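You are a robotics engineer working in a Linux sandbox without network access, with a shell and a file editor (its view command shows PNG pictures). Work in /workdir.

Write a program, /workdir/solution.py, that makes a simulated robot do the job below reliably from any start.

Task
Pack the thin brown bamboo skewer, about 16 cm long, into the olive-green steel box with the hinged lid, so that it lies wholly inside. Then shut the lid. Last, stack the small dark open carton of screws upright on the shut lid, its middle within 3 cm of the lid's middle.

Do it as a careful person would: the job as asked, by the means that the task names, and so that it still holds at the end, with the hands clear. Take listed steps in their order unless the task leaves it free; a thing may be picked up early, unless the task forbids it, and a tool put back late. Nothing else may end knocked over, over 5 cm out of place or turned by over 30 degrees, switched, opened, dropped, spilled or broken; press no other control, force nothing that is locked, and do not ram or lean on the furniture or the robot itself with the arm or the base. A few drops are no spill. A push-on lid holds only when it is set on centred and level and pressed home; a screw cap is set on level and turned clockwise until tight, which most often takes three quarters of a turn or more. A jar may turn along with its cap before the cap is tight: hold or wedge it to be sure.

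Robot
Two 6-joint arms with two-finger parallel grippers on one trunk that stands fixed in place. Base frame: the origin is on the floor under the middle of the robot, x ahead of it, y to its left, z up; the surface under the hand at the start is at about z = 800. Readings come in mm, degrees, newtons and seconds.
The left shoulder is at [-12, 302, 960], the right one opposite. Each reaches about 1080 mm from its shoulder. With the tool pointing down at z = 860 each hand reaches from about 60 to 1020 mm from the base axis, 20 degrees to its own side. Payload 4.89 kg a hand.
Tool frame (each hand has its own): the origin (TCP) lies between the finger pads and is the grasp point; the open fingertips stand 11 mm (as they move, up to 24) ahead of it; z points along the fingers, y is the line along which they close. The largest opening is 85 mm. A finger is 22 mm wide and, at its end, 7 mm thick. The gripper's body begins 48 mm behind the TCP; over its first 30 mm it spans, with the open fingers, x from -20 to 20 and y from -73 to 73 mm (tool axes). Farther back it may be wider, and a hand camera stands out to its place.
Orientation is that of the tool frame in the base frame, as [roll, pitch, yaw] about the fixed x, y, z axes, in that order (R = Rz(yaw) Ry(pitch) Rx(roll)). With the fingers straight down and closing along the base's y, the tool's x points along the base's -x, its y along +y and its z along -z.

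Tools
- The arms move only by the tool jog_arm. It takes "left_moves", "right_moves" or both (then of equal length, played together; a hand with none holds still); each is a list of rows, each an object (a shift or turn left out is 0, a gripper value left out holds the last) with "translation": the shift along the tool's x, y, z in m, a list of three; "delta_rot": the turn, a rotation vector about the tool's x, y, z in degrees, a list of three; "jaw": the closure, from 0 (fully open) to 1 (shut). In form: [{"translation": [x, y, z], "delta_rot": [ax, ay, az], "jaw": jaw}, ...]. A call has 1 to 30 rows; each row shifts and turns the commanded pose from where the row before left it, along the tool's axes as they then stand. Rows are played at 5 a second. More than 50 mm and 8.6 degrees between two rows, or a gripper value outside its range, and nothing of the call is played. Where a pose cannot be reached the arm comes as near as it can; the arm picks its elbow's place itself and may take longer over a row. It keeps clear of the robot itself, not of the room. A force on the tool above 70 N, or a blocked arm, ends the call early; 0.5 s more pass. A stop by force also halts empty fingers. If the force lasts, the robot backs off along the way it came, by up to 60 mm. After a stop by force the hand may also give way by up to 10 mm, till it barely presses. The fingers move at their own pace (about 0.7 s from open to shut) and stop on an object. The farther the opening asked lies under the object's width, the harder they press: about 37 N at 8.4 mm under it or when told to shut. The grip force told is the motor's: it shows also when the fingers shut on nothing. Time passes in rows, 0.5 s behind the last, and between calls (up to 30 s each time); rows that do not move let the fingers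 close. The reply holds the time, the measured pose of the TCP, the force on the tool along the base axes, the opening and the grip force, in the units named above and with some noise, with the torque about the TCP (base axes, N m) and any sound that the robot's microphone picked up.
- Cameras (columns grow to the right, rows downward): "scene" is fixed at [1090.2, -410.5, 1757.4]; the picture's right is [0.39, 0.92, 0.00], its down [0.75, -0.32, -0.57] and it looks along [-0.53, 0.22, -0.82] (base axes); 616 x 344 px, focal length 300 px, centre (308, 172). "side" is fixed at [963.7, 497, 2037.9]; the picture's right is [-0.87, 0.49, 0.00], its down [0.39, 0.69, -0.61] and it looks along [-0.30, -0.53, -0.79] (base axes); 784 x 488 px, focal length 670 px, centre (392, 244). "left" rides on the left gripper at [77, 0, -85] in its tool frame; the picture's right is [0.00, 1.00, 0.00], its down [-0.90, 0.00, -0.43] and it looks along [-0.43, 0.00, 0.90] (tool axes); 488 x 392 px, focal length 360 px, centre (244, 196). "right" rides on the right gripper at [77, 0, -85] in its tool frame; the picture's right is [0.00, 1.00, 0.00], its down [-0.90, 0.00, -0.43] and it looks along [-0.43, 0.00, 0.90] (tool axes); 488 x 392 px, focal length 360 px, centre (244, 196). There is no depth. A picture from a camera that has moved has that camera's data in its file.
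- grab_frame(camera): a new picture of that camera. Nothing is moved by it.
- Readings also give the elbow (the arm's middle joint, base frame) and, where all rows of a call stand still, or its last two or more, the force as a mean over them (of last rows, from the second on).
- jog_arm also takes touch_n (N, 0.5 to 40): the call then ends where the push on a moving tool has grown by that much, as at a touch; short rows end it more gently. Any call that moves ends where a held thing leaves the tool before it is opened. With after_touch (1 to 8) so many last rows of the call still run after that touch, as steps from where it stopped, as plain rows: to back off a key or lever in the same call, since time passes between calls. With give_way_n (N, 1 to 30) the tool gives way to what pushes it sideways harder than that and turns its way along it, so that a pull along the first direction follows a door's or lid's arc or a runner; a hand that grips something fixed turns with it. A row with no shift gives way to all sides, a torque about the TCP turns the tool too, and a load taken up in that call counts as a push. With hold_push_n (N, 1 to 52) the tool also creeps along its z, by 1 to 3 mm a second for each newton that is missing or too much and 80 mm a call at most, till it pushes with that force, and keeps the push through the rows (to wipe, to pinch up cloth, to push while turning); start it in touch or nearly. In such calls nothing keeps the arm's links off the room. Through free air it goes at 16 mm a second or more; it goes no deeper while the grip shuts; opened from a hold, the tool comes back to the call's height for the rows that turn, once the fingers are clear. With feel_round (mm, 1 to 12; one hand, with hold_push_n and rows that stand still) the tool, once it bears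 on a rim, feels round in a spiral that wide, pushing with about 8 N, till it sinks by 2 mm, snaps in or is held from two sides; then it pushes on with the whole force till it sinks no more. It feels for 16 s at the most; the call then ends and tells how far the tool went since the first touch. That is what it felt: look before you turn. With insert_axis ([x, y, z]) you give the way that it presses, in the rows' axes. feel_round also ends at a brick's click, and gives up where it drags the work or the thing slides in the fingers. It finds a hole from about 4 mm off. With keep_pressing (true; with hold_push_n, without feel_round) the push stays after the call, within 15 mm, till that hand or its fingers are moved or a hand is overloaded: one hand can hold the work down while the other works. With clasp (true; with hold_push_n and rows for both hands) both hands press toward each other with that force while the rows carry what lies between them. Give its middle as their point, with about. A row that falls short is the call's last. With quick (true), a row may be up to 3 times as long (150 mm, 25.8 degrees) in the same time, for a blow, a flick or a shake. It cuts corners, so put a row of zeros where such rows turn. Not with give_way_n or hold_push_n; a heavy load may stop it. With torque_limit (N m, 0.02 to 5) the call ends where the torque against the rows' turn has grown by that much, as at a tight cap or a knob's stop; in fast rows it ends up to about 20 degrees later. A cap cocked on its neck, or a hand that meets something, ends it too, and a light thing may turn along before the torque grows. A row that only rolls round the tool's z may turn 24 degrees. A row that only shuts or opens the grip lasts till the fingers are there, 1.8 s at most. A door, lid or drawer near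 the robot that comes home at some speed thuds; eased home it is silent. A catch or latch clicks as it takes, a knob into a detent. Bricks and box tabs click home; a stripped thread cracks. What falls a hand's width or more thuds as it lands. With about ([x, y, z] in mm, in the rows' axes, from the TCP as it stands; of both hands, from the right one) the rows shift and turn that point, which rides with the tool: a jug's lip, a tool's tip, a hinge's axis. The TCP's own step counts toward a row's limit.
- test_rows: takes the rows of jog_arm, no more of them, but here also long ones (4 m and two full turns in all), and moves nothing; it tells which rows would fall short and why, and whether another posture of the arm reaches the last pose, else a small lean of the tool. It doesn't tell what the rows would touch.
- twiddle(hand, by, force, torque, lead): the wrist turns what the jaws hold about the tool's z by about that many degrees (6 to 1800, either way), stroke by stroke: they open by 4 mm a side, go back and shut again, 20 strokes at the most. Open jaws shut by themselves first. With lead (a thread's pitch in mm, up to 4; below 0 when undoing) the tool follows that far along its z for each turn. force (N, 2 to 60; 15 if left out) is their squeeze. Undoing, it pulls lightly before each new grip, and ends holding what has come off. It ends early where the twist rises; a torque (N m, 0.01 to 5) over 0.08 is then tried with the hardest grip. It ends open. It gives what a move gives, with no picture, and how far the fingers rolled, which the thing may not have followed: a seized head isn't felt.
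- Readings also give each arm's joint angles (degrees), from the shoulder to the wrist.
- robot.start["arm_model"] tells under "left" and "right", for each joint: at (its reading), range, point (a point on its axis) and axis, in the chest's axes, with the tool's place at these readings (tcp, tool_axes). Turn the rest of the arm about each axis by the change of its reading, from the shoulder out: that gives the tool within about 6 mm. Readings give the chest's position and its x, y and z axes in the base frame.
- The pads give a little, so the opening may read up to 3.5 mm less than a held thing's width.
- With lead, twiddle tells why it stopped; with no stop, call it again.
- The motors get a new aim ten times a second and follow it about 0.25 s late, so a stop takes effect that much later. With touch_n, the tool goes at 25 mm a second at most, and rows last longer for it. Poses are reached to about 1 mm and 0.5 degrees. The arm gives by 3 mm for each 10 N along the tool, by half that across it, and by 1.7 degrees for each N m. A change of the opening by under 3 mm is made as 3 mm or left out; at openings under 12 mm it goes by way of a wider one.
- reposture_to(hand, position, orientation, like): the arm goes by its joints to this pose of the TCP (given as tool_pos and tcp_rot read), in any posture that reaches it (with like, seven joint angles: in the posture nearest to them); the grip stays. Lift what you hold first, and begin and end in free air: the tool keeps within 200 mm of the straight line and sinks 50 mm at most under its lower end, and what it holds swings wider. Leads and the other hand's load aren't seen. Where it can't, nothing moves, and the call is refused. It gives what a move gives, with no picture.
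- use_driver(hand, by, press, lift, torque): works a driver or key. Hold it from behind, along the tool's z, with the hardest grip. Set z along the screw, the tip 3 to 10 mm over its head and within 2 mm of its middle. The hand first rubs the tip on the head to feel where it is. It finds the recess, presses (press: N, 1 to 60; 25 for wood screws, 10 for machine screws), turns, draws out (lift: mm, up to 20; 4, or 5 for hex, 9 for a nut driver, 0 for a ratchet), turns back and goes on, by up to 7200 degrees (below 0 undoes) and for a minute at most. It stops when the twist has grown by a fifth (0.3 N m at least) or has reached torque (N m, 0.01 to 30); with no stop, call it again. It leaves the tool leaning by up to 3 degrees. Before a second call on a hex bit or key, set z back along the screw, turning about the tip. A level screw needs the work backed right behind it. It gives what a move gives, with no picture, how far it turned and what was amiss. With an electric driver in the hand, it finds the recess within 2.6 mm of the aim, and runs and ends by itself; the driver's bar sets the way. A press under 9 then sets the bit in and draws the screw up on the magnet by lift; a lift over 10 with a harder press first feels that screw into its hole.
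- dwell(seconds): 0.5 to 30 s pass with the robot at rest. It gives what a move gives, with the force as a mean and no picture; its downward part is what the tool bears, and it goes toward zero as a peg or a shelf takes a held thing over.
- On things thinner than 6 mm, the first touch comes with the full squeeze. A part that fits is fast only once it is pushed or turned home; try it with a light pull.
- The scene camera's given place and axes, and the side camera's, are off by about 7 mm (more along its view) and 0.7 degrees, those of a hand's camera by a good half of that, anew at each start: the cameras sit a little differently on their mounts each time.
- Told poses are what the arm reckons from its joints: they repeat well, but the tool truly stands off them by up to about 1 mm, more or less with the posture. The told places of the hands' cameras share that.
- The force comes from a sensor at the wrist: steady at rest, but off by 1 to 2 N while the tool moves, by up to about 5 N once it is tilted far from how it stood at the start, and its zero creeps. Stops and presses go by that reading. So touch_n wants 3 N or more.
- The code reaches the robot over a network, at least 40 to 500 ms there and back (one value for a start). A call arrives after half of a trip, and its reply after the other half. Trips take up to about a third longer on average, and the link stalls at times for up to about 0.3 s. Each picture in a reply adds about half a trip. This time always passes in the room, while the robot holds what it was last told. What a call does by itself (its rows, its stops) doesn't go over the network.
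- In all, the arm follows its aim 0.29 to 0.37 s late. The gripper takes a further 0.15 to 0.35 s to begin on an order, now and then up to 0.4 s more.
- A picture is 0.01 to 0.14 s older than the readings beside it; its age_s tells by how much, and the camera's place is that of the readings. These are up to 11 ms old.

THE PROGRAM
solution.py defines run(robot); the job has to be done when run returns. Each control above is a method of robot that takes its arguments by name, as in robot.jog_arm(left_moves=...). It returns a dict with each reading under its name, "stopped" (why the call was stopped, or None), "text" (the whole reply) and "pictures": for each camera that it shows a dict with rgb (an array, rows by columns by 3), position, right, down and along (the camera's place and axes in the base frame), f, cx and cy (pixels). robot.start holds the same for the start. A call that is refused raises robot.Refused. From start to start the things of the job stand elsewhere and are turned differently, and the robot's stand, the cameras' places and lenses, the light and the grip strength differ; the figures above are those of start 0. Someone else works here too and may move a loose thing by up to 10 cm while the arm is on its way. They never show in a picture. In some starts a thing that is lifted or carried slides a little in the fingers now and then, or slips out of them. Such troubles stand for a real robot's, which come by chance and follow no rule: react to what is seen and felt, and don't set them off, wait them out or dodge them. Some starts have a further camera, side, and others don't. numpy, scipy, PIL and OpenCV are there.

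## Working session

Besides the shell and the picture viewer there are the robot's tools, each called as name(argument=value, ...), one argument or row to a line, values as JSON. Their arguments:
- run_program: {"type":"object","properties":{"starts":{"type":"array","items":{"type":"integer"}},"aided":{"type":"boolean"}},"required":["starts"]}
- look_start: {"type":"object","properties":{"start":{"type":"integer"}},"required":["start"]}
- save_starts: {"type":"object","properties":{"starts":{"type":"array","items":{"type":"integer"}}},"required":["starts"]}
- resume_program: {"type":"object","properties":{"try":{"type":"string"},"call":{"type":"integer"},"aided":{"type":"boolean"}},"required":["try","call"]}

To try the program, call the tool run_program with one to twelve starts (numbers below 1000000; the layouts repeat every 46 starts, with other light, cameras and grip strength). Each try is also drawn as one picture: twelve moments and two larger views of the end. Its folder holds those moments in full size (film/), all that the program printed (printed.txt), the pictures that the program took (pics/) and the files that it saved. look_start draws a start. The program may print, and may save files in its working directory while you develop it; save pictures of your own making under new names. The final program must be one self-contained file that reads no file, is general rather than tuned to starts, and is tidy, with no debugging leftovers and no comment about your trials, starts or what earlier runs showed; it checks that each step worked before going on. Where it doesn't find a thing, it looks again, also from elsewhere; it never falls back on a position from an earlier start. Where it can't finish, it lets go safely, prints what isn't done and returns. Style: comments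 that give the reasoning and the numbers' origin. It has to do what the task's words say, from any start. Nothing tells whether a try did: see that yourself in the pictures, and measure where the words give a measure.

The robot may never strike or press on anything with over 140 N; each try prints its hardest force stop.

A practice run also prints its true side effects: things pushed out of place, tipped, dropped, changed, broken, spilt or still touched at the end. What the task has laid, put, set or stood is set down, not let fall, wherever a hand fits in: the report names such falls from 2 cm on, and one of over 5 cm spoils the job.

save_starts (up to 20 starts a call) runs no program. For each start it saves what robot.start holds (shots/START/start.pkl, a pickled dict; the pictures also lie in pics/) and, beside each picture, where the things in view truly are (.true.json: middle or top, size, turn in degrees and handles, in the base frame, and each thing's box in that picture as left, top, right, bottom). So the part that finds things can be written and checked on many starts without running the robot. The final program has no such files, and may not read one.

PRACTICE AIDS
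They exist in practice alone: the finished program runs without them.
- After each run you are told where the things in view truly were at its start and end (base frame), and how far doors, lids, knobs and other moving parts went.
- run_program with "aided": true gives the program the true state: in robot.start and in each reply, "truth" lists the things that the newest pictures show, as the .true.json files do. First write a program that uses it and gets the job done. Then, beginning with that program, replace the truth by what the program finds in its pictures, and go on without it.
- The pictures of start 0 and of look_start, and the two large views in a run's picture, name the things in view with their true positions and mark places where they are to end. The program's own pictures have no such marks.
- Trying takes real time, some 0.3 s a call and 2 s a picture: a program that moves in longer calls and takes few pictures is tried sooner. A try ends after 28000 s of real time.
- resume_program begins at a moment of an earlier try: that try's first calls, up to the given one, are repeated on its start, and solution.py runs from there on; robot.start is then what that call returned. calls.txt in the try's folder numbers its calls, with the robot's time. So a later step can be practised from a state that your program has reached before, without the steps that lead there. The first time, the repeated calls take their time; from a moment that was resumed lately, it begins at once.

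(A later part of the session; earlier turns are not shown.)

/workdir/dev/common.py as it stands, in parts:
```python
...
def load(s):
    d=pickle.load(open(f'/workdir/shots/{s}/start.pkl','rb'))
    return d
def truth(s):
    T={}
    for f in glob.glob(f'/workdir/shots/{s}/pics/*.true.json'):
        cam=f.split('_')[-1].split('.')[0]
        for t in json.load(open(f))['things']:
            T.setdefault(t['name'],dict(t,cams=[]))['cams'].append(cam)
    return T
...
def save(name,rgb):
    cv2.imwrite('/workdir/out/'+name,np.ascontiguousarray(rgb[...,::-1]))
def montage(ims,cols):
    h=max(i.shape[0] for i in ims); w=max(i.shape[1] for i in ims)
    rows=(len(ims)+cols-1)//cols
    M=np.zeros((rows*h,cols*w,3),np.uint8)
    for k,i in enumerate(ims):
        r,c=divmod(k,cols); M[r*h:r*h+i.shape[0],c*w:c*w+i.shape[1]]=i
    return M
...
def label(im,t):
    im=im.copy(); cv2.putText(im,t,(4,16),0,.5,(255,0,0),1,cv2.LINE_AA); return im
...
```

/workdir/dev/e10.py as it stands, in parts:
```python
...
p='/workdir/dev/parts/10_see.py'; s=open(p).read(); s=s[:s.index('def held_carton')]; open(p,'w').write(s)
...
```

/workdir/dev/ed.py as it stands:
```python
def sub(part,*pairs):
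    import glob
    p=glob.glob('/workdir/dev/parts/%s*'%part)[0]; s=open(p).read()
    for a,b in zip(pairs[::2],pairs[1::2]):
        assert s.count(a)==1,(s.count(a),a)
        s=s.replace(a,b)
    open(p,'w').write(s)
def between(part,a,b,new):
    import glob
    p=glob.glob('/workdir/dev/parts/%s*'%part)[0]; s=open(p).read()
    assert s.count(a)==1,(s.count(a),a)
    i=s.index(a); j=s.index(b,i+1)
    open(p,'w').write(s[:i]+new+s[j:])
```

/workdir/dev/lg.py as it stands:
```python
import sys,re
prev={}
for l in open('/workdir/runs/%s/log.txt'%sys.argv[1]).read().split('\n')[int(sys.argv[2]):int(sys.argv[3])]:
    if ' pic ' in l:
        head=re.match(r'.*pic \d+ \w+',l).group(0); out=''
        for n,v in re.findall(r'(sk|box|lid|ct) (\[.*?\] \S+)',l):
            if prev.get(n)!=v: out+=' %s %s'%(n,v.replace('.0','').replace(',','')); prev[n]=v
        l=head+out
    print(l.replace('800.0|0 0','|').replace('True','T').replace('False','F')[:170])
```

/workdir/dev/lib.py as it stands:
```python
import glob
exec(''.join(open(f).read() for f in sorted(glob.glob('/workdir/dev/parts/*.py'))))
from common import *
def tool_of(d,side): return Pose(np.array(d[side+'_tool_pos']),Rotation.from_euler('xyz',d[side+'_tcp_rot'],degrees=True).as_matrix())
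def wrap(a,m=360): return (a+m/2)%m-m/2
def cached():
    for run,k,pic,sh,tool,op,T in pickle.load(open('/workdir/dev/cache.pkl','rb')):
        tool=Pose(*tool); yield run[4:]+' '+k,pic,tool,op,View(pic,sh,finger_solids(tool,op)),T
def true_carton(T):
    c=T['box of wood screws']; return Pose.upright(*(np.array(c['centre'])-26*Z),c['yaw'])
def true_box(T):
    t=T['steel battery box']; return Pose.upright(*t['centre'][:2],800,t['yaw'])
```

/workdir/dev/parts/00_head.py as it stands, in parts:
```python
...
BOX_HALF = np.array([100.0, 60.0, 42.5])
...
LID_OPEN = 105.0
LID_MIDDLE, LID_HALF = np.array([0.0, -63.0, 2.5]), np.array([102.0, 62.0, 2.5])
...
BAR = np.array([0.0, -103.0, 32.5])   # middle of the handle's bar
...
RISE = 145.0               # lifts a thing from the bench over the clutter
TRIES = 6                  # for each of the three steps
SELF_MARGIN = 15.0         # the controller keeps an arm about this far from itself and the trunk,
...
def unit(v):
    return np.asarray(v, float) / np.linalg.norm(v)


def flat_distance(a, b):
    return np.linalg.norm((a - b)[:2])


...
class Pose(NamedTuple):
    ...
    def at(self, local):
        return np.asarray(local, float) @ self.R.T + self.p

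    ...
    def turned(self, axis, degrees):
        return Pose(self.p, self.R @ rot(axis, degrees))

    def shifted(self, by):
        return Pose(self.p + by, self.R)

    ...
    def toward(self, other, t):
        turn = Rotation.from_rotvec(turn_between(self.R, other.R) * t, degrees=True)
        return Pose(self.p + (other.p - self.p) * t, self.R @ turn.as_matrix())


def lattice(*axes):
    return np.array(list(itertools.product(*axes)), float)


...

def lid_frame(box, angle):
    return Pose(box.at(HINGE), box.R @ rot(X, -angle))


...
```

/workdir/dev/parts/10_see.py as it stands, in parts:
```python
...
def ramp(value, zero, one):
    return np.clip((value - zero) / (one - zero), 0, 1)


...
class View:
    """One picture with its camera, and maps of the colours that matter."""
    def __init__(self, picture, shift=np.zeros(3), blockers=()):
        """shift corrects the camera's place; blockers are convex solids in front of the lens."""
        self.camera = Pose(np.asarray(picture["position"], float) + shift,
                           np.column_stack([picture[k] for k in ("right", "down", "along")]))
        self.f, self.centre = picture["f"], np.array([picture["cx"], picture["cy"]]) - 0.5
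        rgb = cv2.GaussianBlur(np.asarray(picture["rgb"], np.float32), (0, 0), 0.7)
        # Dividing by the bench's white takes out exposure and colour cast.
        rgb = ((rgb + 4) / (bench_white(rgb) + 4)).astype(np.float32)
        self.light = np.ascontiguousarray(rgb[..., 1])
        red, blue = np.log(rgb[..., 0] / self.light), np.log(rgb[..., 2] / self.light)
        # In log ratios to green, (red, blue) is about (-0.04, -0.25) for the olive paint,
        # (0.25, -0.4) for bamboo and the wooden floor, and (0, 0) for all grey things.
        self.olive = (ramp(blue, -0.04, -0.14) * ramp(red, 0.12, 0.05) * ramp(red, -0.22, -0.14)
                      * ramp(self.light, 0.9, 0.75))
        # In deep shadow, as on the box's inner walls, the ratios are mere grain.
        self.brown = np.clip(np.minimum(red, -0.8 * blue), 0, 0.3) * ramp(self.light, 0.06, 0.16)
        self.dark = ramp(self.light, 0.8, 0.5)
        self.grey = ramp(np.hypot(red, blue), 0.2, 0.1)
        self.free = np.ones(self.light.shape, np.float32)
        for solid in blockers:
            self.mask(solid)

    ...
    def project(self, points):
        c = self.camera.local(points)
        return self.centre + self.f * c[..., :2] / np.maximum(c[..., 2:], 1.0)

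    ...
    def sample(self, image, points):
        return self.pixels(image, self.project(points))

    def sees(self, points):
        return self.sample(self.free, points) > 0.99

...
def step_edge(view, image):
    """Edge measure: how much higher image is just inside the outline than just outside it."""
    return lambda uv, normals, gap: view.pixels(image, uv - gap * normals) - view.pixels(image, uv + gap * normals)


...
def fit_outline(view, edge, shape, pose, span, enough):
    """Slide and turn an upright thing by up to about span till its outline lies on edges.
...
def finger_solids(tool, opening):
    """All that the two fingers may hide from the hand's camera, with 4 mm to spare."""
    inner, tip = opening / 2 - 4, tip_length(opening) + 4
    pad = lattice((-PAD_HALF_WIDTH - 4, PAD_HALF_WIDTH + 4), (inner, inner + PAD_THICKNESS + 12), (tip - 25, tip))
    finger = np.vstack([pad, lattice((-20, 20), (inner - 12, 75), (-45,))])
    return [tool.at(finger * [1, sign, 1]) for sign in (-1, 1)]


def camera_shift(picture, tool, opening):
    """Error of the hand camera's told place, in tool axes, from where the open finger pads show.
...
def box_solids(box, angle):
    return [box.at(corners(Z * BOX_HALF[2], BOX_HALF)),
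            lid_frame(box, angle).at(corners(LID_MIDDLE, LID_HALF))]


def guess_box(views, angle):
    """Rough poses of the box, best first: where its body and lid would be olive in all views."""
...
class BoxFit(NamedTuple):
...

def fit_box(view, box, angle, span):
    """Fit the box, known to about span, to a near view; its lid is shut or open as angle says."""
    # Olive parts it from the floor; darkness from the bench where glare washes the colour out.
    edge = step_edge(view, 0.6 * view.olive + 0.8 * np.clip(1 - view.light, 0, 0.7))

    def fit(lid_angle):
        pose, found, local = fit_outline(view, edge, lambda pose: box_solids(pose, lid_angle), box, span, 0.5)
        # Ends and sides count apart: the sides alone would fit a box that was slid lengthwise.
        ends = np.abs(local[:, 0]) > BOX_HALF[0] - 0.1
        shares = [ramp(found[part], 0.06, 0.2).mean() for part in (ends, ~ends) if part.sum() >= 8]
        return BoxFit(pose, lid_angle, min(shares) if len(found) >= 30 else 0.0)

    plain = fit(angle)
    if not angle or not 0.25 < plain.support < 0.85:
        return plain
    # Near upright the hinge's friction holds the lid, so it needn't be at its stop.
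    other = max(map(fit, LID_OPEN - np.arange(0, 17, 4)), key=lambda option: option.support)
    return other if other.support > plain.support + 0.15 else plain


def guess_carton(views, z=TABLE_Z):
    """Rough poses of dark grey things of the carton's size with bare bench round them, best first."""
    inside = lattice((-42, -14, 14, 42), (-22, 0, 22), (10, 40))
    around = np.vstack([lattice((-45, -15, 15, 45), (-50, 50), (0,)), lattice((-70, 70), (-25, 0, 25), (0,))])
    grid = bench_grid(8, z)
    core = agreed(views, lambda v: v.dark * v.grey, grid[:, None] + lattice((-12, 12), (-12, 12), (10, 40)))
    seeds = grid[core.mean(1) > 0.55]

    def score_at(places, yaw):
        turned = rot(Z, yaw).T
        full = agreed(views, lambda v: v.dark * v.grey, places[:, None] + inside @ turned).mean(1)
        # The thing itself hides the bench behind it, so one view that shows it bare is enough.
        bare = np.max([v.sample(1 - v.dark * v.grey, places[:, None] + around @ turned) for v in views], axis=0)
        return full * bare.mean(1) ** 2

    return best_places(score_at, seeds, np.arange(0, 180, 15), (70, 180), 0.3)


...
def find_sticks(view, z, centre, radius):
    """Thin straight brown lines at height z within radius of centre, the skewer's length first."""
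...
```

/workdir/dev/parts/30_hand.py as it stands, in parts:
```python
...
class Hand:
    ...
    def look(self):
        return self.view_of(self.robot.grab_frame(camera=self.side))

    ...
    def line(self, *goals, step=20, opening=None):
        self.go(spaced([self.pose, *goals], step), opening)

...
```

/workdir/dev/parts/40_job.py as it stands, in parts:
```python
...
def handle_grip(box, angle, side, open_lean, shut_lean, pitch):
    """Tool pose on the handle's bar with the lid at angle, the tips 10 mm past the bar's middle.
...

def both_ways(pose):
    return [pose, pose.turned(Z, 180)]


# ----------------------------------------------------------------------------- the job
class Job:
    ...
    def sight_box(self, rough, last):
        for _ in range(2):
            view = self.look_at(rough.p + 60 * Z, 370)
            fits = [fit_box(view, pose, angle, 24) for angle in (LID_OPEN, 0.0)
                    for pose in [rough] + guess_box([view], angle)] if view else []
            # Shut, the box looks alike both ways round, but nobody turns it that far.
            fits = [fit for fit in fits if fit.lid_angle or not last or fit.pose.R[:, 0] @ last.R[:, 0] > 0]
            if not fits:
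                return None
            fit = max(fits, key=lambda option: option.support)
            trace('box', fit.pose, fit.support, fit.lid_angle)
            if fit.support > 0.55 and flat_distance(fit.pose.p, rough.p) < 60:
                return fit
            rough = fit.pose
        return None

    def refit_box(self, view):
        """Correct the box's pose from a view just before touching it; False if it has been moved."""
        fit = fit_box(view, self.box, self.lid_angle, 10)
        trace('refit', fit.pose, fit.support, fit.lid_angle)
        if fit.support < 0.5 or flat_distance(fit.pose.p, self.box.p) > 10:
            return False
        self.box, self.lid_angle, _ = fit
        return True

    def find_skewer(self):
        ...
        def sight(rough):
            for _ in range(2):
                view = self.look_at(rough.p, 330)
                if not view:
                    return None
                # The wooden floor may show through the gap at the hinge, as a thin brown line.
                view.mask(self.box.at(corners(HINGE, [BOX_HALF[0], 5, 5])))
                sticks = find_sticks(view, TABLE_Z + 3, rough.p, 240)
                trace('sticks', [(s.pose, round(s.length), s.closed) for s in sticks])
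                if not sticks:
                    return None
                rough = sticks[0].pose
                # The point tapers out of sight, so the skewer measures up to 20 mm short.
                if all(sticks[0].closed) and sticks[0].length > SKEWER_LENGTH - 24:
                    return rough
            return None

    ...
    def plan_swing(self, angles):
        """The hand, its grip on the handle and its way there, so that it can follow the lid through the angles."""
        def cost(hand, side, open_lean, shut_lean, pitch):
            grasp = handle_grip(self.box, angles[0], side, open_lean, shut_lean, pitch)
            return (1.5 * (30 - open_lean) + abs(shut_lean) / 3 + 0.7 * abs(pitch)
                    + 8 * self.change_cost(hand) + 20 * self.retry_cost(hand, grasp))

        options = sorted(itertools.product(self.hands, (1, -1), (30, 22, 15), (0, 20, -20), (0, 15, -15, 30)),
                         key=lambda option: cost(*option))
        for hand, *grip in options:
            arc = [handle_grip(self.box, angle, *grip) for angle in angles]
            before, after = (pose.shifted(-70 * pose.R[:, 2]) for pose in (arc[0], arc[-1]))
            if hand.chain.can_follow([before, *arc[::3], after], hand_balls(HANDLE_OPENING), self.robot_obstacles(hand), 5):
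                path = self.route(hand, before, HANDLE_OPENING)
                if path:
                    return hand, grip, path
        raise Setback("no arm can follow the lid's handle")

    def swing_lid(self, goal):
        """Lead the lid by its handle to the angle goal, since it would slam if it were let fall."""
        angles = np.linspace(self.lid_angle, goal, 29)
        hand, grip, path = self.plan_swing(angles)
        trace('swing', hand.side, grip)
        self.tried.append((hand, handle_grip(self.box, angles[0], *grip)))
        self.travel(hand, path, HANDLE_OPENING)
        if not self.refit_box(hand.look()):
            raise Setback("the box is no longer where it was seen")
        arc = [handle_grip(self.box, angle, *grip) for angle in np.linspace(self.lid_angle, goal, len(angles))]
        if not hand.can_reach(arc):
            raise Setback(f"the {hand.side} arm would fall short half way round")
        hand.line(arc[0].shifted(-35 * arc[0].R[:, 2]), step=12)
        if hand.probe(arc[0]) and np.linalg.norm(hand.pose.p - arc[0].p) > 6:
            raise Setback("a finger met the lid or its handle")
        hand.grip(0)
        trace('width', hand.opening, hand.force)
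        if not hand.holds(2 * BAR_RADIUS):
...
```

View /workdir/out/m.png

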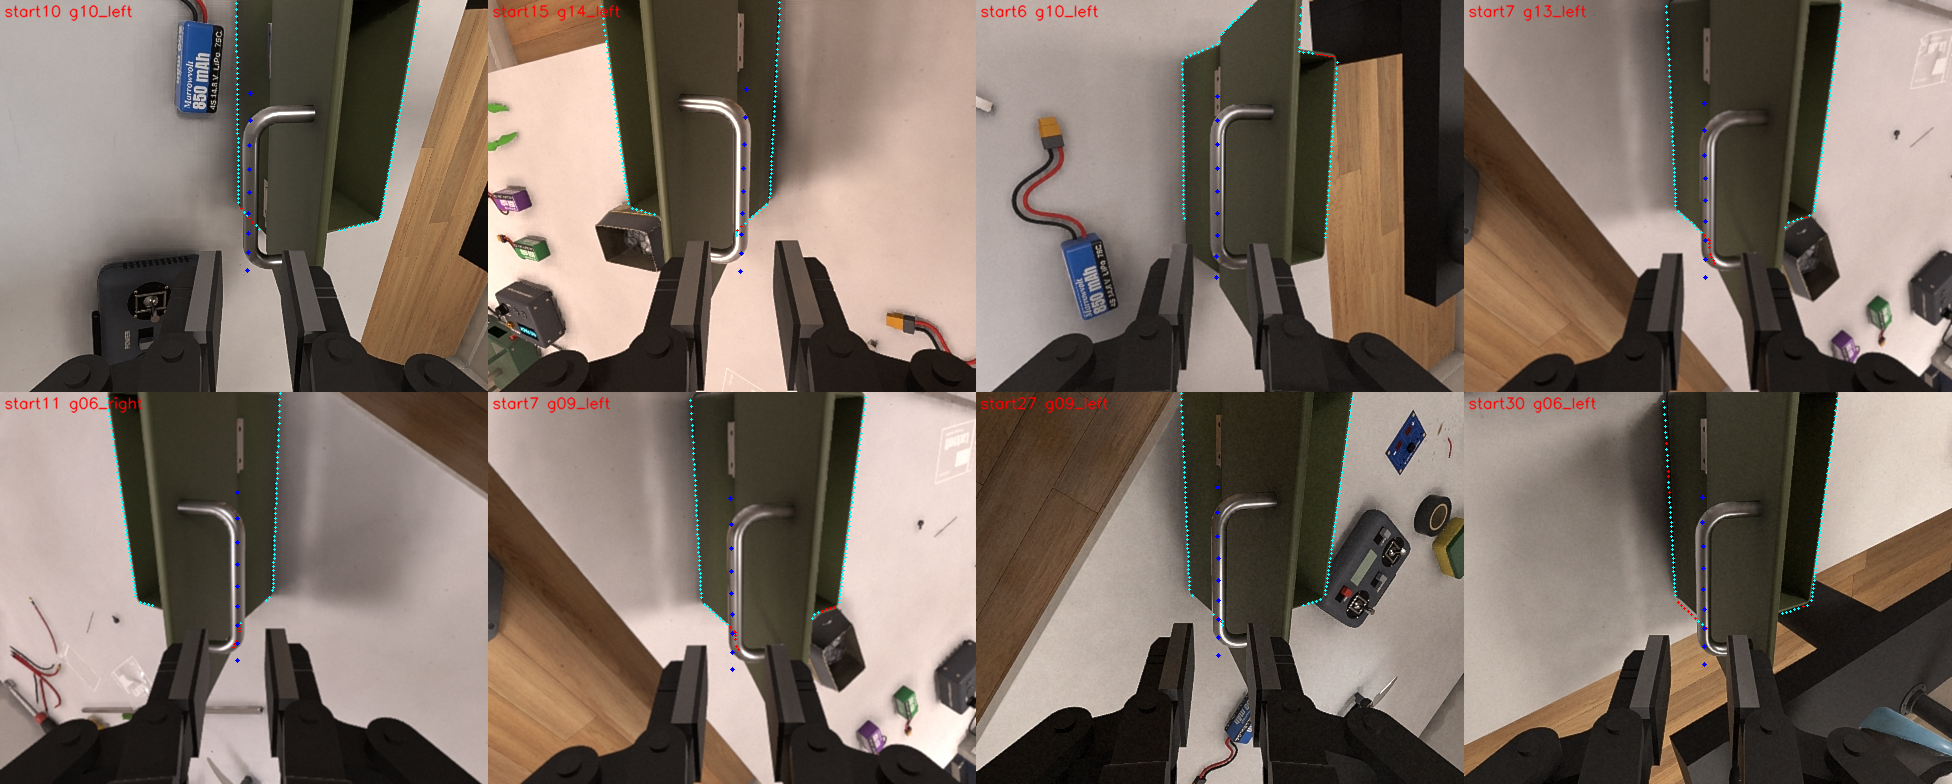

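```bash
cd /workdir/dev; cat > e20.py <<'EOF'
from lib import *
import matplotlib; 
EOF
cat > e20.py <<'EOF'
from lib import *
def bar_offset(view, bar, along, across):
    offsets=np.arange(-22,22.1,0.25)
    pts=bar+np.linspace(-25,25,26)[:,None,None]*along+offsets[:,None]*across
    light=view.sample(view.light,pts); ok=view.sees(pts).all(1)
    prof=np.median(np.log(light[ok]+0.05),axis=0)
    g=np.minimum(np.abs(np.gradient(prof,offsets)),0.25)/0.25
    sc=np.convolve(g,np.ones(33)/33,'same')
    k=sc.argmax(); far=np.abs(offsets-offsets[k])>8
    return offsets[k],sc[k],sc[far].max(),ok.sum(),prof,sc
rows=[]
for name,pic,tool,op,v,T in cached():
    box=true_box(T); ang=T['battery box lid']['now']
    if not (15<op<25): continue
    bar=lid_frame(box,ang).at(BAR)
    across=np.cross(tool.R[:,2],box.R[:,0]); across=unit(across)
    o,s,s2,n,prof,sc=bar_offset(v,bar,box.R[:,0],across)
    print(name.ljust(18),ang,'%.1f %.2f %.2f %d'%(o,s,s2,n))
    im=np.full((120,354,3),255,np.uint8)
    cv2.polylines(im,[np.int32(np.c_[np.arange(177)*2,20-prof*35])],False,(0,0,0)); cv2.polylines(im,[np.int32(np.c_[np.arange(177)*2,119-sc*100])],False,(255,0,0))
    for x in (144,208): cv2.line(im,(x,0),(x,120),(0,0,255))
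    rows.append(label(im,name))
save('m.png',montage(rows,5))
EOF
python3 e20.py
```

```text
start10 g10_left   105.0 -4.8 0.62 0.59 22
start15 g14_left   105.0 0.2 0.78 0.48 19
start28 g08_left   105.0 0.0 0.56 0.29 19
start40 g40_left   105.0 0.0 0.81 0.24 20
start44 g11_right  105.0 1.2 0.64 0.14 22
start5 g06_left    105.0 0.0 0.54 0.34 19
start6 g10_left    105.0 -0.5 0.58 0.26 21
start7 g13_left    105.0 1.2 0.67 0.26 21
start11 g06_right  105.0 -0.5 0.79 0.27 18
start13 g06_left   105.0 -0.5 0.46 0.30 19
start14 g06_left   105.0 -0.2 0.77 0.40 19
start17 g06_left   105.0 2.2 0.66 0.32 20
start18 g06_left   105.0 0.0 0.59 0.31 20
start19 g15_left   105.0 1.0 0.62 0.25 20
start40 g06_left   105.0 1.0 0.83 0.25 19
start7 g09_left    105.0 3.0 0.68 0.27 20
start21 g16_left   105.0 -0.2 0.71 0.31 19
start22 g06_left   105.0 1.0 0.77 0.36 18
start23 g12_left   105.0 0.8 0.81 0.29 21
start24 g07_left   105.0 -0.2 0.86 0.23 20
start25 g06_right  105.0 -2.2 0.82 0.21 20
start26 g12_right  105.0 0.8 0.80 0.38 18
start27 g09_left   105.0 1.0 0.76 0.32 19
start27 g11_left   103.2 -1.8 0.83 0.34 19
start29 g06_left   105.0 1.8 0.80 0.22 18
start30 g06_left   105.0 -0.8 0.85 0.56 19
start30 g08_left   104.7 -0.5 0.79 0.37 21
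start31 g06_left   105.0 1.0 0.54 0.24 19
start31 g08_left   105.0 -0.5 0.73 0.26 20
```

View /workdir/out/m.png

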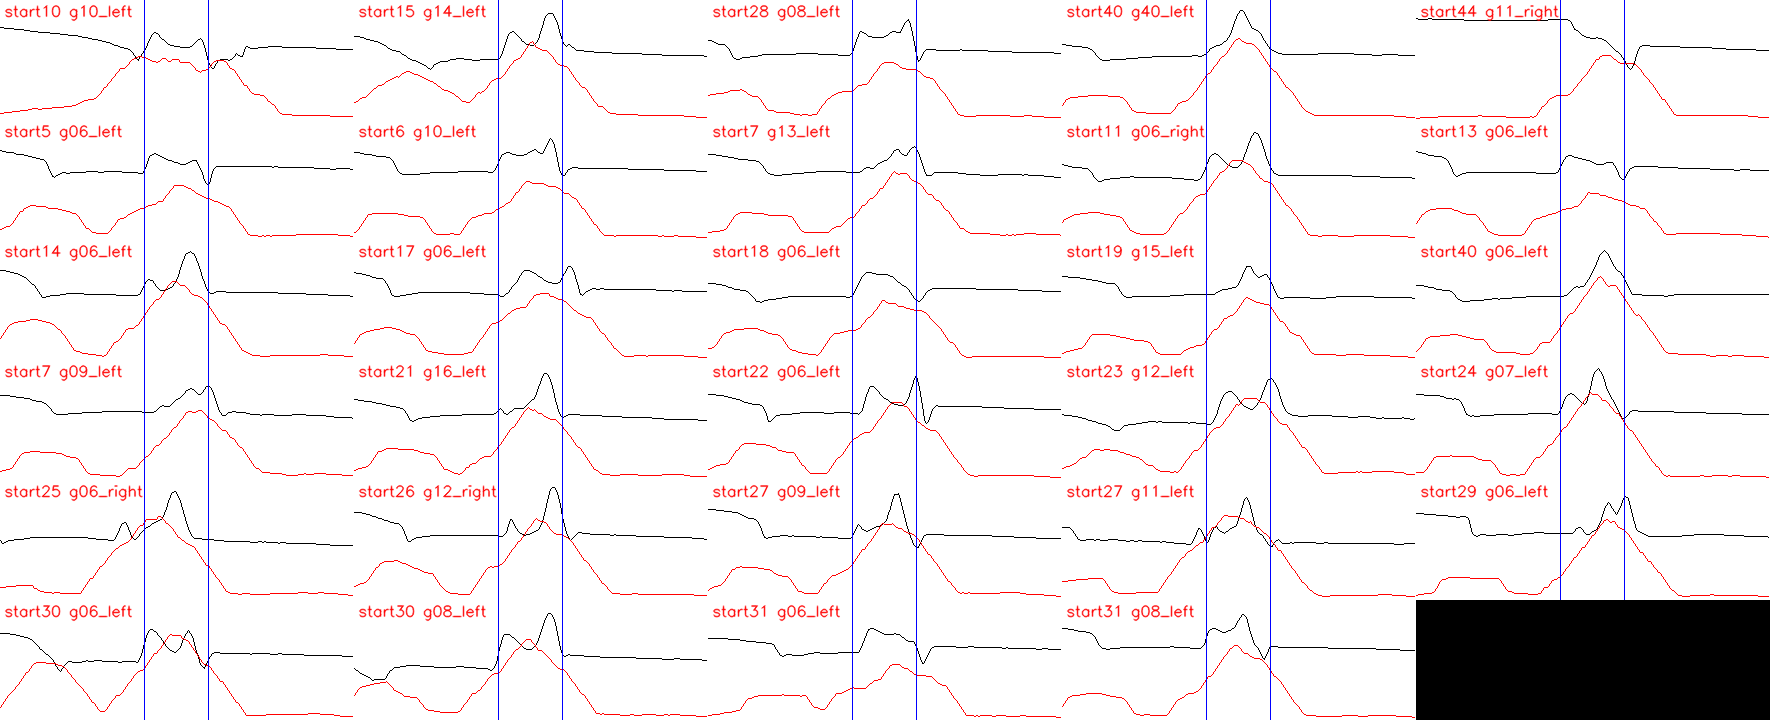

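```bash
cd /workdir/dev; python3 - <<'EOF'
from ed import *
between('10','def fit_box','def guess_carton','''def fit_box(view, box, angle, span):
    """Fit the box, known to about span and with its lid at angle, to a near view."""
    # Olive parts it from the floor; darkness from the bench where glare washes the colour out.
    edge = step_edge(view, 0.6 * view.olive + 0.8 * np.clip(1 - view.light, 0, 0.7))
    box, found, local = fit_outline(view, edge, lambda pose: box_solids(pose, angle), box, span, 0.5)
    # Ends and sides count apart: the sides alone would fit a box that was slid lengthwise.
    ends = np.abs(local[:, 0]) > BOX_HALF[0] - 0.1
    shares = [ramp(found[part], 0.06, 0.2).mean() for part, least in ((ends, 20), (~ends, 8)) if part.sum() >= least]
    return BoxFit(box, angle, min(shares) if len(found) >= 30 else 0.0)


def fit_box_and_lid(view, box):
    """The same for a box known only roughly, whose lid may be open or shut."""
    shut, wide = (fit_box(view, box, angle, 24) for angle in (0.0, LID_OPEN))
    if not 0.25 < wide.support < 0.85:
        return [shut, wide]
    # Near upright the hinge's friction holds the lid, so it needn't be at its stop.
    others = [fit_box(view, box, angle, 24) for angle in LID_OPEN - np.arange(4, 17, 4)]
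    return [shut, wide] + [fit for fit in others if fit.support > wide.support + 0.15]


''')
sub('40','''            fits = [fit_box(view, pose, angle, 24) for angle in (LID_OPEN, 0.0)
                    for pose in [rough] + guess_box([view], angle)] if view else []
''','''            if not view:
                return None
            guesses = [rough] + guess_box([view], LID_OPEN) + guess_box([view], 0.0)
            fits = [fit for pose in guesses for fit in fit_box_and_lid(view, pose)]
''','''            if not fits:
                return None
            fit = max(fits''','''            fit = max(fits''',
'''        self.box, self.lid_angle, _ = fit
        return True''','''        self.box = self.box.toward(fit.pose, trust)
        return True''',
'''    def refit_box(self, view):
        """Correct the box's pose from a view just before touching it; False if it has been moved."""''',
'''    def refit_box(self, view, trust=1.0):
        """Correct the box's pose from a view just before touching it; False if it has been moved."""''',
'''        if not self.refit_box(hand.look()):
            raise''','''        # From here the lid shows edge on, so this view is no better than the one before.
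        if not self.refit_box(hand.look(), trust=0.5):
            raise''',
'''        arc = [handle_grip(self.box, angle, *grip) for angle in np.linspace(self.lid_angle, goal, len(angles))]''',
'''        arc = [handle_grip(self.box, angle, *grip) for angle in angles]''')
EOF
cat > e21.py <<'EOF'
from lib import *
import time
E=[]
for name,pic,tool,op,v,T in cached():
    box=true_box(T); ang=T['battery box lid']['now']
    if op<80 or np.linalg.norm(v.project(box.p+60*Z)-v.centre)>25 or np.linalg.norm(v.camera.p-box.p)<400: continue
    if true_carton(T).p[2]>850: continue
    t=time.time()
    fits=[f for pose in [box.shifted([8,-6,0])]+guess_box([v],105)+guess_box([v],0) for f in fit_box_and_lid(v,pose)]
    fits=[f for f in fits if f.lid_angle or f.pose.R[:,0]@box.R[:,0]>0]
    f=max(fits,key=lambda f:f.support); e=box.local(f.pose.p)[:2]
    wrong=max([g.support for g in fits if flat_distance(g.pose.p,box.p)>15 or abs(g.lid_angle-ang)>30 or abs(wrap(g.pose.yaw-box.yaw))>10]+[0])
    E.append([*e,f.support,wrong,time.time()-t])
    if abs(f.lid_angle-ang)>2 or np.abs(e).max()>3.5 or f.support<.8 or wrong>.5: print(name,ang,f.lid_angle,e.round(1),'%.2f %.2f'%(f.support,wrong))
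E=np.array(E); print(len(E),E.mean(0).round(2),E.std(0).round(2),E.max(0).round(2))
EOF
OMP_NUM_THREADS=1 python3 e21.py;  python3 lg.py 017_start25 0 22; python3 lg.py 017_start26 0 22
```

```text
start10 g00_left 105.0 0.0 [-1.4  2.2] 0.91 0.91
start10 g09_left 105.0 105.0 [-2.1  1.3] 1.00 0.55
start15 g00_left 105.0 0.0 [-3.5  2.2] 0.98 0.98
start15 g13_left 105.0 105.0 [ 1.2 -0.4] 0.95 0.53
start28 g00_left 105.0 105.0 [ 0.9 -0. ] 0.92 0.58
start40 g37_left 105.0 105.0 [-1.9  0.2] 1.00 0.62
start44 g00_right 105.0 105.0 [ 2.5 -0.7] 1.00 0.54
start44 g05_left 105.0 105.0 [ 0.4 -1.1] 1.00 0.51
start5 g00_left 105.0 105.0 [0.6 1.2] 1.00 0.61
start6 g00_left 105.0 105.0 [ 1.3 -0.8] 1.00 0.56
start6 g09_right 105.0 105.0 [-1.3 -1.2] 1.00 0.56
start11 g00_right 105.0 105.0 [-0.2 -0.3] 1.00 0.56
start11 g05_right 105.0 105.0 [-0.7  0.8] 1.00 0.53
start13 g00_left 105.0 105.0 [-0.6 -0.2] 1.00 0.55
start14 g00_left 105.0 105.0 [0.3 0.2] 1.00 0.53
start14 g05_left 105.0 105.0 [0.5 1.1] 1.00 0.54
start17 g00_left 105.0 105.0 [-1.1 -1.5] 1.00 0.64
start18 g00_left 105.0 105.0 [-1.9  1. ] 0.87 0.54
start18 g05_left 105.0 105.0 [ 1.1 -0. ] 1.00 0.60
start19 g00_left 105.0 105.0 [ 0.5 -1. ] 0.97 0.57
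start7 g10_left -0.0 0.0 [-0.8  0.3] 0.71 0.30
start21 g06_left 105.0 105.0 [-1.5  0.4] 1.00 0.59
start21 g09_left 105.0 105.0 [ 0.7 -1.5] 0.97 0.53
start22 g07_left -0.0 0.0 [ 0.2 -1.6] 0.78 0.28
start23 g06_left 105.0 105.0 [-2.9  0.9] 0.76 0.48
start24 g00_left 105.0 105.0 [-0.4  0.3] 1.00 0.54
start24 g08_left -0.0 0.0 [-0.4  0.3] 0.66 0.29
start25 g00_left 105.0 105.0 [-0.2  0.2] 0.98 0.60
start25 g05_right 105.0 105.0 [3.2 4.3] 1.00 0.50
start26 g00_left 105.0 105.0 [-0.9 -1.8] 1.00 0.58
start26 g11_right 105.0 105.0 [-0.2  1.1] 1.00 0.53
start27 g10_left 103.2 105.0 [-0.8  1.2] 0.69 0.49
start31 g00_left 105.0 105.0 [-0.3 -0.5] 1.00 0.56
start31 g05_left 105.0 105.0 [-0.3 -1.3] 1.00 0.53
start31 g07_left 105.0 105.0 [ 0.4 -0.9] 1.00 0.51
93 [-0.05 -0.24  0.97  0.45  0.78] [1.3  1.5  0.07 0.13 0.11] [3.23 4.3  1.   0.98 1.02]
5.1   pic 0 left sk [896 -134 802] -51 box [508 37 842] 87 lid [425 41 949] 105 ct [501 -289 826] -90
5.1 box (507.8 36.9 | 87.6) 0.97 105.00
8.7   pic 1 left
8.7 sticks [[(897.8 -138.0 | -50.6) 145 [T T]]]
8.7 take right (934.0 -182.0 824.8|180 0 -50.6) (57.0 0.0 24.8|180 0 0.0)
22.0   pic 2 right
22.0 last [[(897.1 -134.5 | -50.5) 149.00 [F T]]]
30.9 width 4.10
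43.1   pic 3 right sk [511 78 1042] 87
43.1 refit (503.3 34.7 | 86.5) 0.86 105.00
54.1 touch (506.2 91.9 831.9|-180 -0 86.5) (506.8 91.6 828.8|180 0 86.5)
63.4   pic 4 right sk [503 36 806] 87 box [507 37 842] 88 lid [424 40 949] 105
63.4 sticks [[(499.1 39.3 | 86.7) 153 [T T]]]
65.0   pic 5 right
65.0 box (503.1 39.4 | 88.0) 1.00 105.00
65.0 swing right [1 30 0 0]
67.6   pic 6 right
67.6 refit (501.7 43.6 | 87.8) 1.00 105.00
67.6    test every row is in reach
73.4 width 8.10 [ 1.6 -0.9  1.8]
85.5 swung (543.1 42.8 929.6|-180 0 87.9) (541.7 42.1 932.5|180 0 87.8) [-1.9 -1.5  0.1]
91.4   pic 7 right sk [476 37 806] 87 box [503 37 842] 88 lid [506 37 890] -0
5.2   pic 0 left sk [846 -34 802] -51 box [460 185 842] 122 lid [390 140 949] 105 ct [441 -219 826] -90
5.2 box (461.3 185.3 | 122.9) 1.00 105.00
9.5   pic 1 left
12.8   pic 2 left
12.8 sticks [[(484.4 -210.3 | -90.5) 105 [T T]] [(409.5 -217.5 | 89.5) 96 [T T]]]
14.8   pic 3 left
14.8 sticks []
23.7   pic 4 right
29.8   pic 5 left
37.8   pic 6 right
40.3   pic 7 right
40.3 sticks [[(853.4 -38.6 | -51.3) 148 [T T]]]
40.3 take right (889.1 -83.1 824.8|180 0 -51.3) (57.0 0.0 24.8|180 0 0.0)
47.6   pic 8 right
47.6 last [[(849.9 -34.3 | -51.5) 144.00 [F T]]]
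56.6 width 4.00
69.5   pic 9 right sk [439 221 1039] 123
69.5 refit (460.5 183.3 | 122.1) 0.99 105.00
80.6 touch (429.7 231.2 830.1|-180 -0 122.1) (430.2 231.6 828.8|180 0 122.1)
89.7   pic 10 right sk [458 185 806] 122 box [460 185 842] 123
89.7 sticks [[(457.4 184.4 | -58.5) 154 [T T]]]
91.7   pic 11 right
```

```bash
cd /workdir/dev; python3 lg.py 015_start15 0 8; python3 lg.py 015_start10 0 4; cat > e22.py <<'EOF'
from lib import *
import sys
want=sys.argv[1:]
ims=[];done=set()
def edge_of(v): return step_edge(v, 0.6 * v.olive + 0.8 * np.clip(1 - v.light, 0, 0.7))
for name,pic,tool,op,v,T in cached():
    if name.replace(' ','_') in want and name not in done:
        box=true_box(T); done.add(name)
        print(name,tool.R.T@(v.camera.p-pic['position']),camera_shift(pic,tool,op))
        for ang in (105,0):
            im=pic['rgb'].copy()
            f,found,loc=fit_outline(v,edge_of(v),lambda p:box_solids(p,ang),box,24,.5)
            for uv,s in zip(v.project(f.at(loc)),found): cv2.circle(im,tuple(np.int32(uv+.5)),1,(0,255,255) if s>.13 else (255,0,0),-1)
            ims+= [label(im,name+' %.2f'%fit_box(v,box,ang,24).support)]
save('m.png',montage(ims[:8],4))
EOF
python3 e22.py start10_g00_left start15_g00_left start24_g08_left start23_g06_left
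```

```text
5.8   pic 0 left sk [946 -34 802] -51 box [509 4 842] -11 lid [524 86 949] 105 ct [670 -139 826] -90
5.8 box (506.4 7.2 | -11.1) 0.89 105.00
8.2   pic 1 left
8.2 sticks [[(637.5 -119.6 | 89.8) 70 [F T]] [(650.8 -121.6 | 89.1) 68 [F T]]]
10.8   pic 2 left
10.8 sticks [[(638.4 -141.5 | 89.3) 97 [T T]] [(511.6 -51.1 | -10.3) 66 [F T]]]
13.3   pic 3 left
13.3 sticks [[(487.9 124.2 | -9.8) 118 [T F]] [(635.8 -119.9 | 89.7) 69 [F T]] [(649.2 -122.3 | 89.0) 66 [F T]]]
6.8   pic 0 left sk [946 -84 802] -51 box [630 281 842] -83 lid [712 291 949] 105 ct [589 -5 826] -90
6.8 box (632.2 282.2 | -82.5) 1.00 105.00
12.0   pic 1 left
12.0 sticks [[(952.2 -86.2 | -50.2) 146 [T T]]]
start10 g00_left [ 0.09730798 -0.73676044  2.18247903] (array([ 0.35, -2.65,  7.85]), np.float64(0.5735294117647058))
start15 g00_left [-1.24162741 -0.65417086  2.30164364] (array([-6.7 , -3.53, 12.42]), np.float64(0.5441176470588235))
start23 g06_left [0.08484923 1.12258479 4.347049  ] (array([-0.07,  1.15,  4.46]), np.float64(0.9264705882352942))
start24 g08_left [3.80568379 0.73148838 0.18327935] (array([ 3.7 ,  0.88, -0.17]), np.float64(1.0))
```

View /workdir/out/m.png

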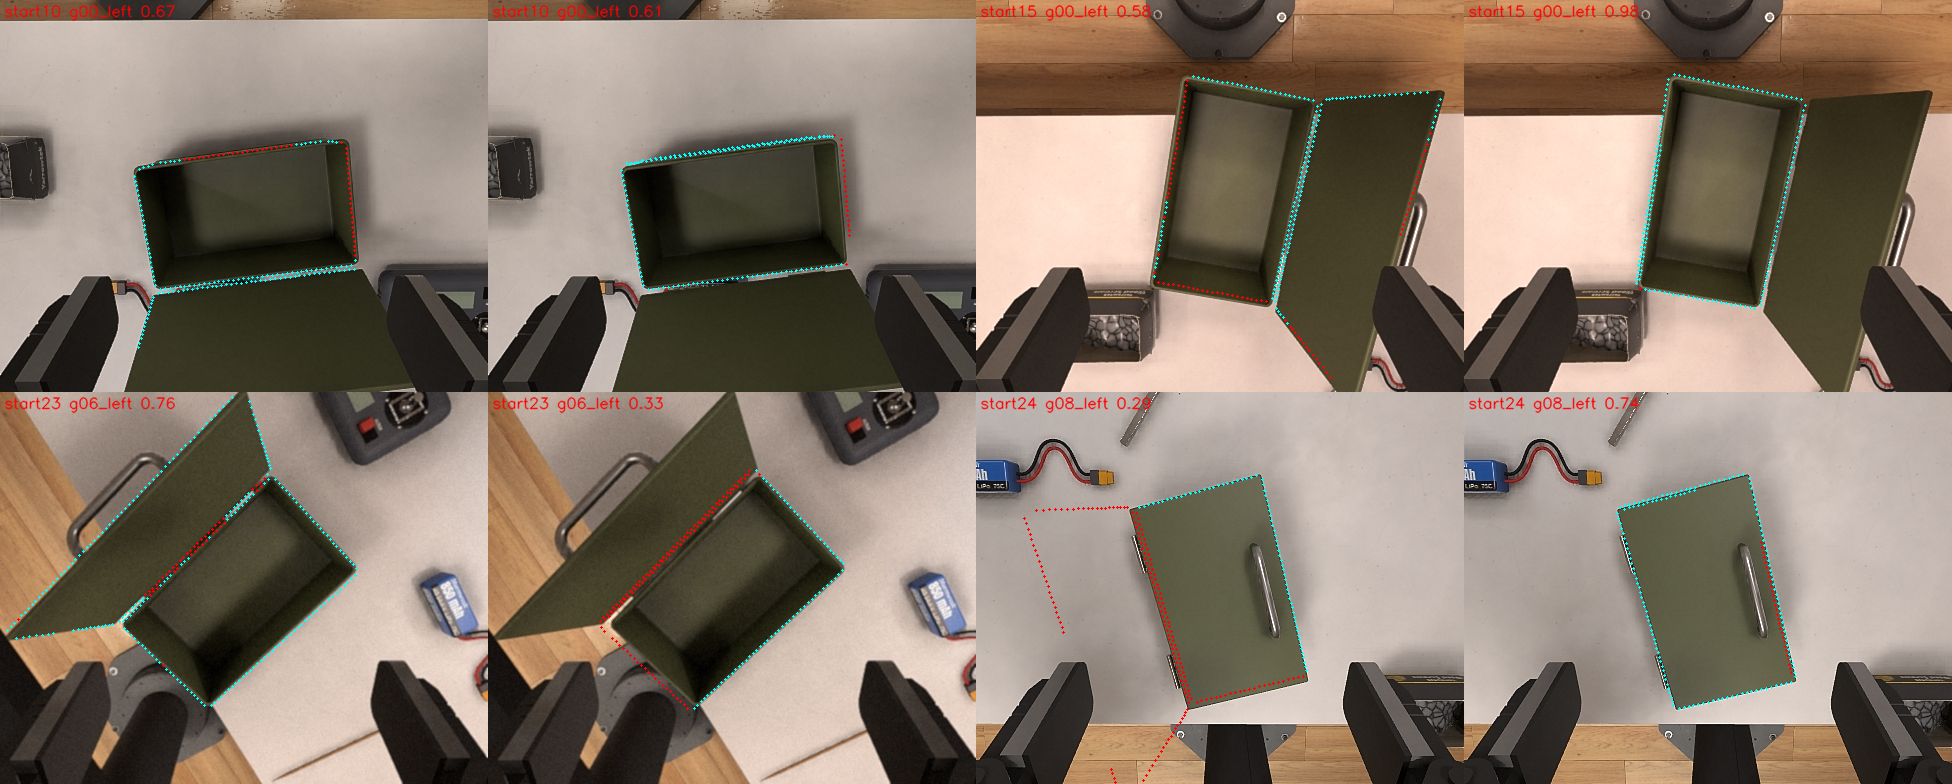

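```bash
cd /workdir/dev; cat > e21.py <<'EOF'
from lib import *
def standing(view,box):
    out=[]
    for b in (box,box.turned(Z,180)):
        plate=lid_frame(b,LID_OPEN).at(LID_MIDDLE+lattice(np.arange(-95,96,10),np.arange(-55,56,10),[0]))
        hull=cv2.convexHull(np.float32(view.project(np.vstack(box_solids(b,0)))))
        keep=view.sees(plate)&np.array([cv2.pointPolygonTest(hull,tuple(uv),True)<-4 for uv in view.project(plate)])
        out.append(view.sample(view.olive,plate[keep]).mean() if keep.any() else 0)
    return max(out)
E={0:[],1:[]}
for name,pic,tool,op,v,T in cached():
    box=true_box(T); ang=T['battery box lid']['now']
    if op<80 or np.linalg.norm(v.project(box.p+60*Z)-v.centre)>110 or np.linalg.norm(v.camera.p-box.p)<330: continue
    fits=[f for pose in [box.shifted([8,-6,0])]+guess_box([v],105)+guess_box([v],0) for f in fit_box_and_lid(v,pose)]
    o=max([f for f in fits if f.lid_angle],key=lambda f:f.support); s=max([f for f in fits if not f.lid_angle],key=lambda f:f.support)
    st=standing(v,s.pose)
    E[int(ang>50)].append([o.support,s.support,st])
    if (ang>50 and (o.support<.7 or st<.5)) or (ang<50 and (o.support>.45 or st>.15 or s.support<.7)): print(name,ang,o.lid_angle,'%.2f %.2f %.2f'%(o.support,s.support,st))
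for k,e in E.items(): print(k,len(e)); print(np.percentile(e,[0,5,50,95,100],axis=0).T.round(2))
EOF
OMP_NUM_THREADS=1 python3 e21.py
```

```text
start15 g00_left 105.0 105.0 0.59 0.98 1.00
start15 g01_left 105.0 105.0 0.54 0.99 0.94
start27 g10_left 103.2 105.0 0.69 0.49 1.00
0 58
[[0.25 0.26 0.29 0.33 0.34]
 [0.71 0.86 1.   1.   1.  ]
 [0.   0.   0.   0.03 0.05]]
1 84
[[0.54 0.78 1.   1.   1.  ]
 [0.32 0.34 0.5  0.63 0.99]
 [0.6  0.92 1.   1.   1.  ]]
```

```bash
cd /workdir/dev; python3 - <<'EOF'
from ed import *
between('10','def fit_box_and_lid','def guess_carton','''def lid_stands(view, box):
    """Whether it is olive where an open lid would jut out past the shut box, on either long side."""
    shut = cv2.convexHull(np.float32(view.project(np.vstack(box_solids(box, 0)))))
    for way in both_ways(box):
        plate = lid_frame(way, LID_OPEN).at(LID_MIDDLE + lattice(np.arange(-95, 96, 10), np.arange(-55, 56, 10), [0]))
        beyond = view.sees(plate) & [cv2.pointPolygonTest(shut, tuple(uv), True) < -4 for uv in view.project(plate)]
        if beyond.any() and view.sample(view.olive, plate[beyond]).mean() > 0.3:
            return True
    return False


def fit_box_and_lid(view, box):
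    """Fits for a box that is known only roughly, and whose lid may be open or shut."""
    wide, shut = (fit_box(view, box, angle, 24) for angle in (LID_OPEN, 0.0))
    # The body of the open box has nearly the outline of the shut one, so that alone proves nothing.
    fits = [wide] if lid_stands(view, shut.pose) else [wide, shut]
    if 0.25 < wide.support < 0.85:
        # Near upright the hinge's friction holds the lid, so it needn't be at its stop.
        others = (fit_box(view, box, angle, 24) for angle in LID_OPEN - np.arange(4, 17, 4))
        fits += [fit for fit in others if fit.support > wide.support + 0.15]
    return fits


''')
sub('40','''def both_ways(pose):
    return [pose, pose.turned(Z, 180)]


''','')
sub('00','''def lid_frame(''','''def both_ways(pose):
    return [pose, pose.turned(Z, 180)]


def lid_frame(''','TRIES = 6 ','TRIES = 10')
EOF
python3 lg.py 016_start19 0 16 | cut -c1-150; python3 lg.py 017_start26 0 12; cat > e23.py <<'EOF'
from lib import *
for s in range(46):
    d=load(s); T=truth(s); t=T['long bamboo skewer'] if 'long bamboo skewer' in T else None
    views=[View(d['pictures'][k],blockers=finger_solids(tool_of(d,k),85) if k in('left','right') else ()) for k in ('right','left','scene')]
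    out=[]
    for v in views:
        st=find_sticks(v,802,(700,0),600)
        out.append([(round(k.length),''.join('TF'[not c] for c in k.closed),'OK' if flat_distance(k.middle,np.array(t['centre']))<60 else 'x',round(float(np.median(v.sample(v.brown,np.linspace(*k.ends,20)))),2)) for k in st if k.length>110 or not all(k.closed)])
    print(s,'side' in d['pictures'],out)
EOF
python3 e23.py | tr -d "'"
```

```text
4.1   pic 0 left sk [946 -134 802] -51 box [533 334 842] 66 lid [457 367 949] 105 ct [628 42 826] -90
4.1 box (534.1 334.1 | 66.8) 0.97 105.00
8.4   pic 1 left
8.4 sticks [[(673.5 42.0 | -90.6) 108 [T T]] [(597.4 40.8 | 89.5) 98 [T T]] [(643.7 -13.8 | 0.6) 61 [T T]]]
11.2   pic 2 left
11.2 sticks []
14.8   pic 3 left
23.7   pic 4 right
30.2   pic 5 left
33.9   pic 6 left
33.9 sticks []
43.0   pic 7 right
53.3   pic 8 left
57.1   pic 9 left
57.1 sticks []
61.7   pic 10 left
5.2   pic 0 left sk [846 -34 802] -51 box [460 185 842] 122 lid [390 140 949] 105 ct [441 -219 826] -90
5.2 box (461.3 185.3 | 122.9) 1.00 105.00
9.5   pic 1 left
12.8   pic 2 left
12.8 sticks [[(484.4 -210.3 | -90.5) 105 [T T]] [(409.5 -217.5 | 89.5) 96 [T T]]]
14.8   pic 3 left
14.8 sticks []
23.7   pic 4 right
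29.8   pic 5 left
37.8   pic 6 right
40.3   pic 7 right
40.3 sticks [[(853.4 -38.6 | -51.3) 148 [T T]]]
0 True [[], [(92, TF, OK, 0.07)], []]
1 True [[(142, TT, OK, 0.06), (142, TT, OK, 0.06)], [], []]
2 True [[(141, TT, OK, 0.1)], [], [(146, TT, OK, 0.06), (146, TT, OK, 0.06)]]
3 True [[], [], [(142, TT, OK, 0.07), (141, TT, OK, 0.07)]]
4 True [[(144, TT, OK, 0.12)], [], [(134, TT, OK, 0.1)]]
5 True [[(142, TT, OK, 0.07)], [], []]
6 True [[(147, TT, OK, 0.07)], [], []]
7 True [[(132, FT, OK, 0.18)], [], [(140, TT, OK, 0.07), (140, TT, OK, 0.07)]]
8 True [[], [(100, TF, OK, 0.14)], []]
9 True [[(78, FT, OK, 0.12)], [], [(141, TT, OK, 0.06), (141, TT, OK, 0.06)]]
10 True [[(142, TT, OK, 0.08)], [(121, TT, x, 0.07)], []]
11 True [[], [(140, TF, OK, 0.09)], [(141, TT, OK, 0.09)]]
12 True [[(144, TT, OK, 0.17)], [(97, TF, x, 0.06)], []]
13 True [[(145, TT, OK, 0.06)], [(128, TT, x, 0.07)], [(139, TT, OK, 0.09)]]
14 True [[(143, TT, OK, 0.1)], [], [(140, TT, OK, 0.08)]]
15 True [[(120, TT, x, 0.07), (120, TT, x, 0.07)], [], [(150, TT, OK, 0.06), (150, TT, OK, 0.06)]]
16 True [[], [], [(142, TT, OK, 0.06), (77, FT, x, 0.06)]]
17 True [[(143, TT, OK, 0.09)], [], [(138, TT, OK, 0.12)]]
18 True [[(145, TT, OK, 0.07), (74, FT, x, 0.08)], [], [(145, TT, OK, 0.07)]]
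19 True [[], [(68, FT, x, 0.1)], []]
20 True [[], [(118, TT, x, 0.1), (118, TT, x, 0.1)], [(142, TT, OK, 0.11)]]
21 True [[(146, TT, OK, 0.06)], [], []]
22 True [[(140, TT, OK, 0.12), (98, FT, x, 0.07)], [], [(142, TT, OK, 0.13)]]
23 True [[(143, TT, OK, 0.08), (122, TT, x, 0.09)], [], []]
24 True [[(122, TT, x, 0.1), (61, FT, OK, 0.07)], [], [(141, TT, OK, 0.12)]]
25 True [[(146, FT, OK, 0.08)], [], [(160, TT, x, 0.06), (160, TT, x, 0.06), (140, TT, OK, 0.07)]]
26 True [[], [], []]
27 True [[], [], [(142, TT, OK, 0.07)]]
28 True [[(125, TF, x, 0.07)], [], [(142, TT, OK, 0.12), (171, TT, x, 0.06), (172, TT, x, 0.06)]]
29 True [[(142, TT, OK, 0.08)], [(122, FT, x, 0.28)], [(140, TT, OK, 0.06), (140, TT, OK, 0.06)]]
30 True [[(146, TT, OK, 0.06), (146, TT, OK, 0.06), (121, FT, x, 0.12), (121, FT, x, 0.12)], [], []]
31 True [[], [], [(142, TT, OK, 0.12)]]
32 True [[(148, TT, OK, 0.07)], [], []]
33 True [[(102, FT, x, 0.1)], [], []]
34 True [[(142, TT, OK, 0.08)], [], [(142, TT, OK, 0.08)]]
35 True [[(142, TT, OK, 0.07)], [(80, TF, OK, 0.08)], [(148, TT, OK, 0.09)]]
36 True [[(104, FT, OK, 0.09)], [], [(142, TT, OK, 0.07), (142, TT, OK, 0.07)]]
37 True [[], [], []]
38 True [[(144, TT, OK, 0.16)], [], [(145, TT, OK, 0.08)]]
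39 True [[(143, TT, OK, 0.08)], [], [(139, TT, OK, 0.1)]]
40 True [[], [], [(143, TT, OK, 0.07), (143, TT, OK, 0.07), (143, TT, OK, 0.07)]]
41 True [[(134, FT, OK, 0.08)], [], []]
42 True [[], [(120, TT, x, 0.08), (120, TT, x, 0.08)], []]
43 True [[], [], []]
44 True [[], [(142, TT, OK, 0.12), (123, TT, x, 0.08)], [(144, TT, OK, 0.09)]]
45 True [[(139, TF, OK, 0.09)], [], []]
```

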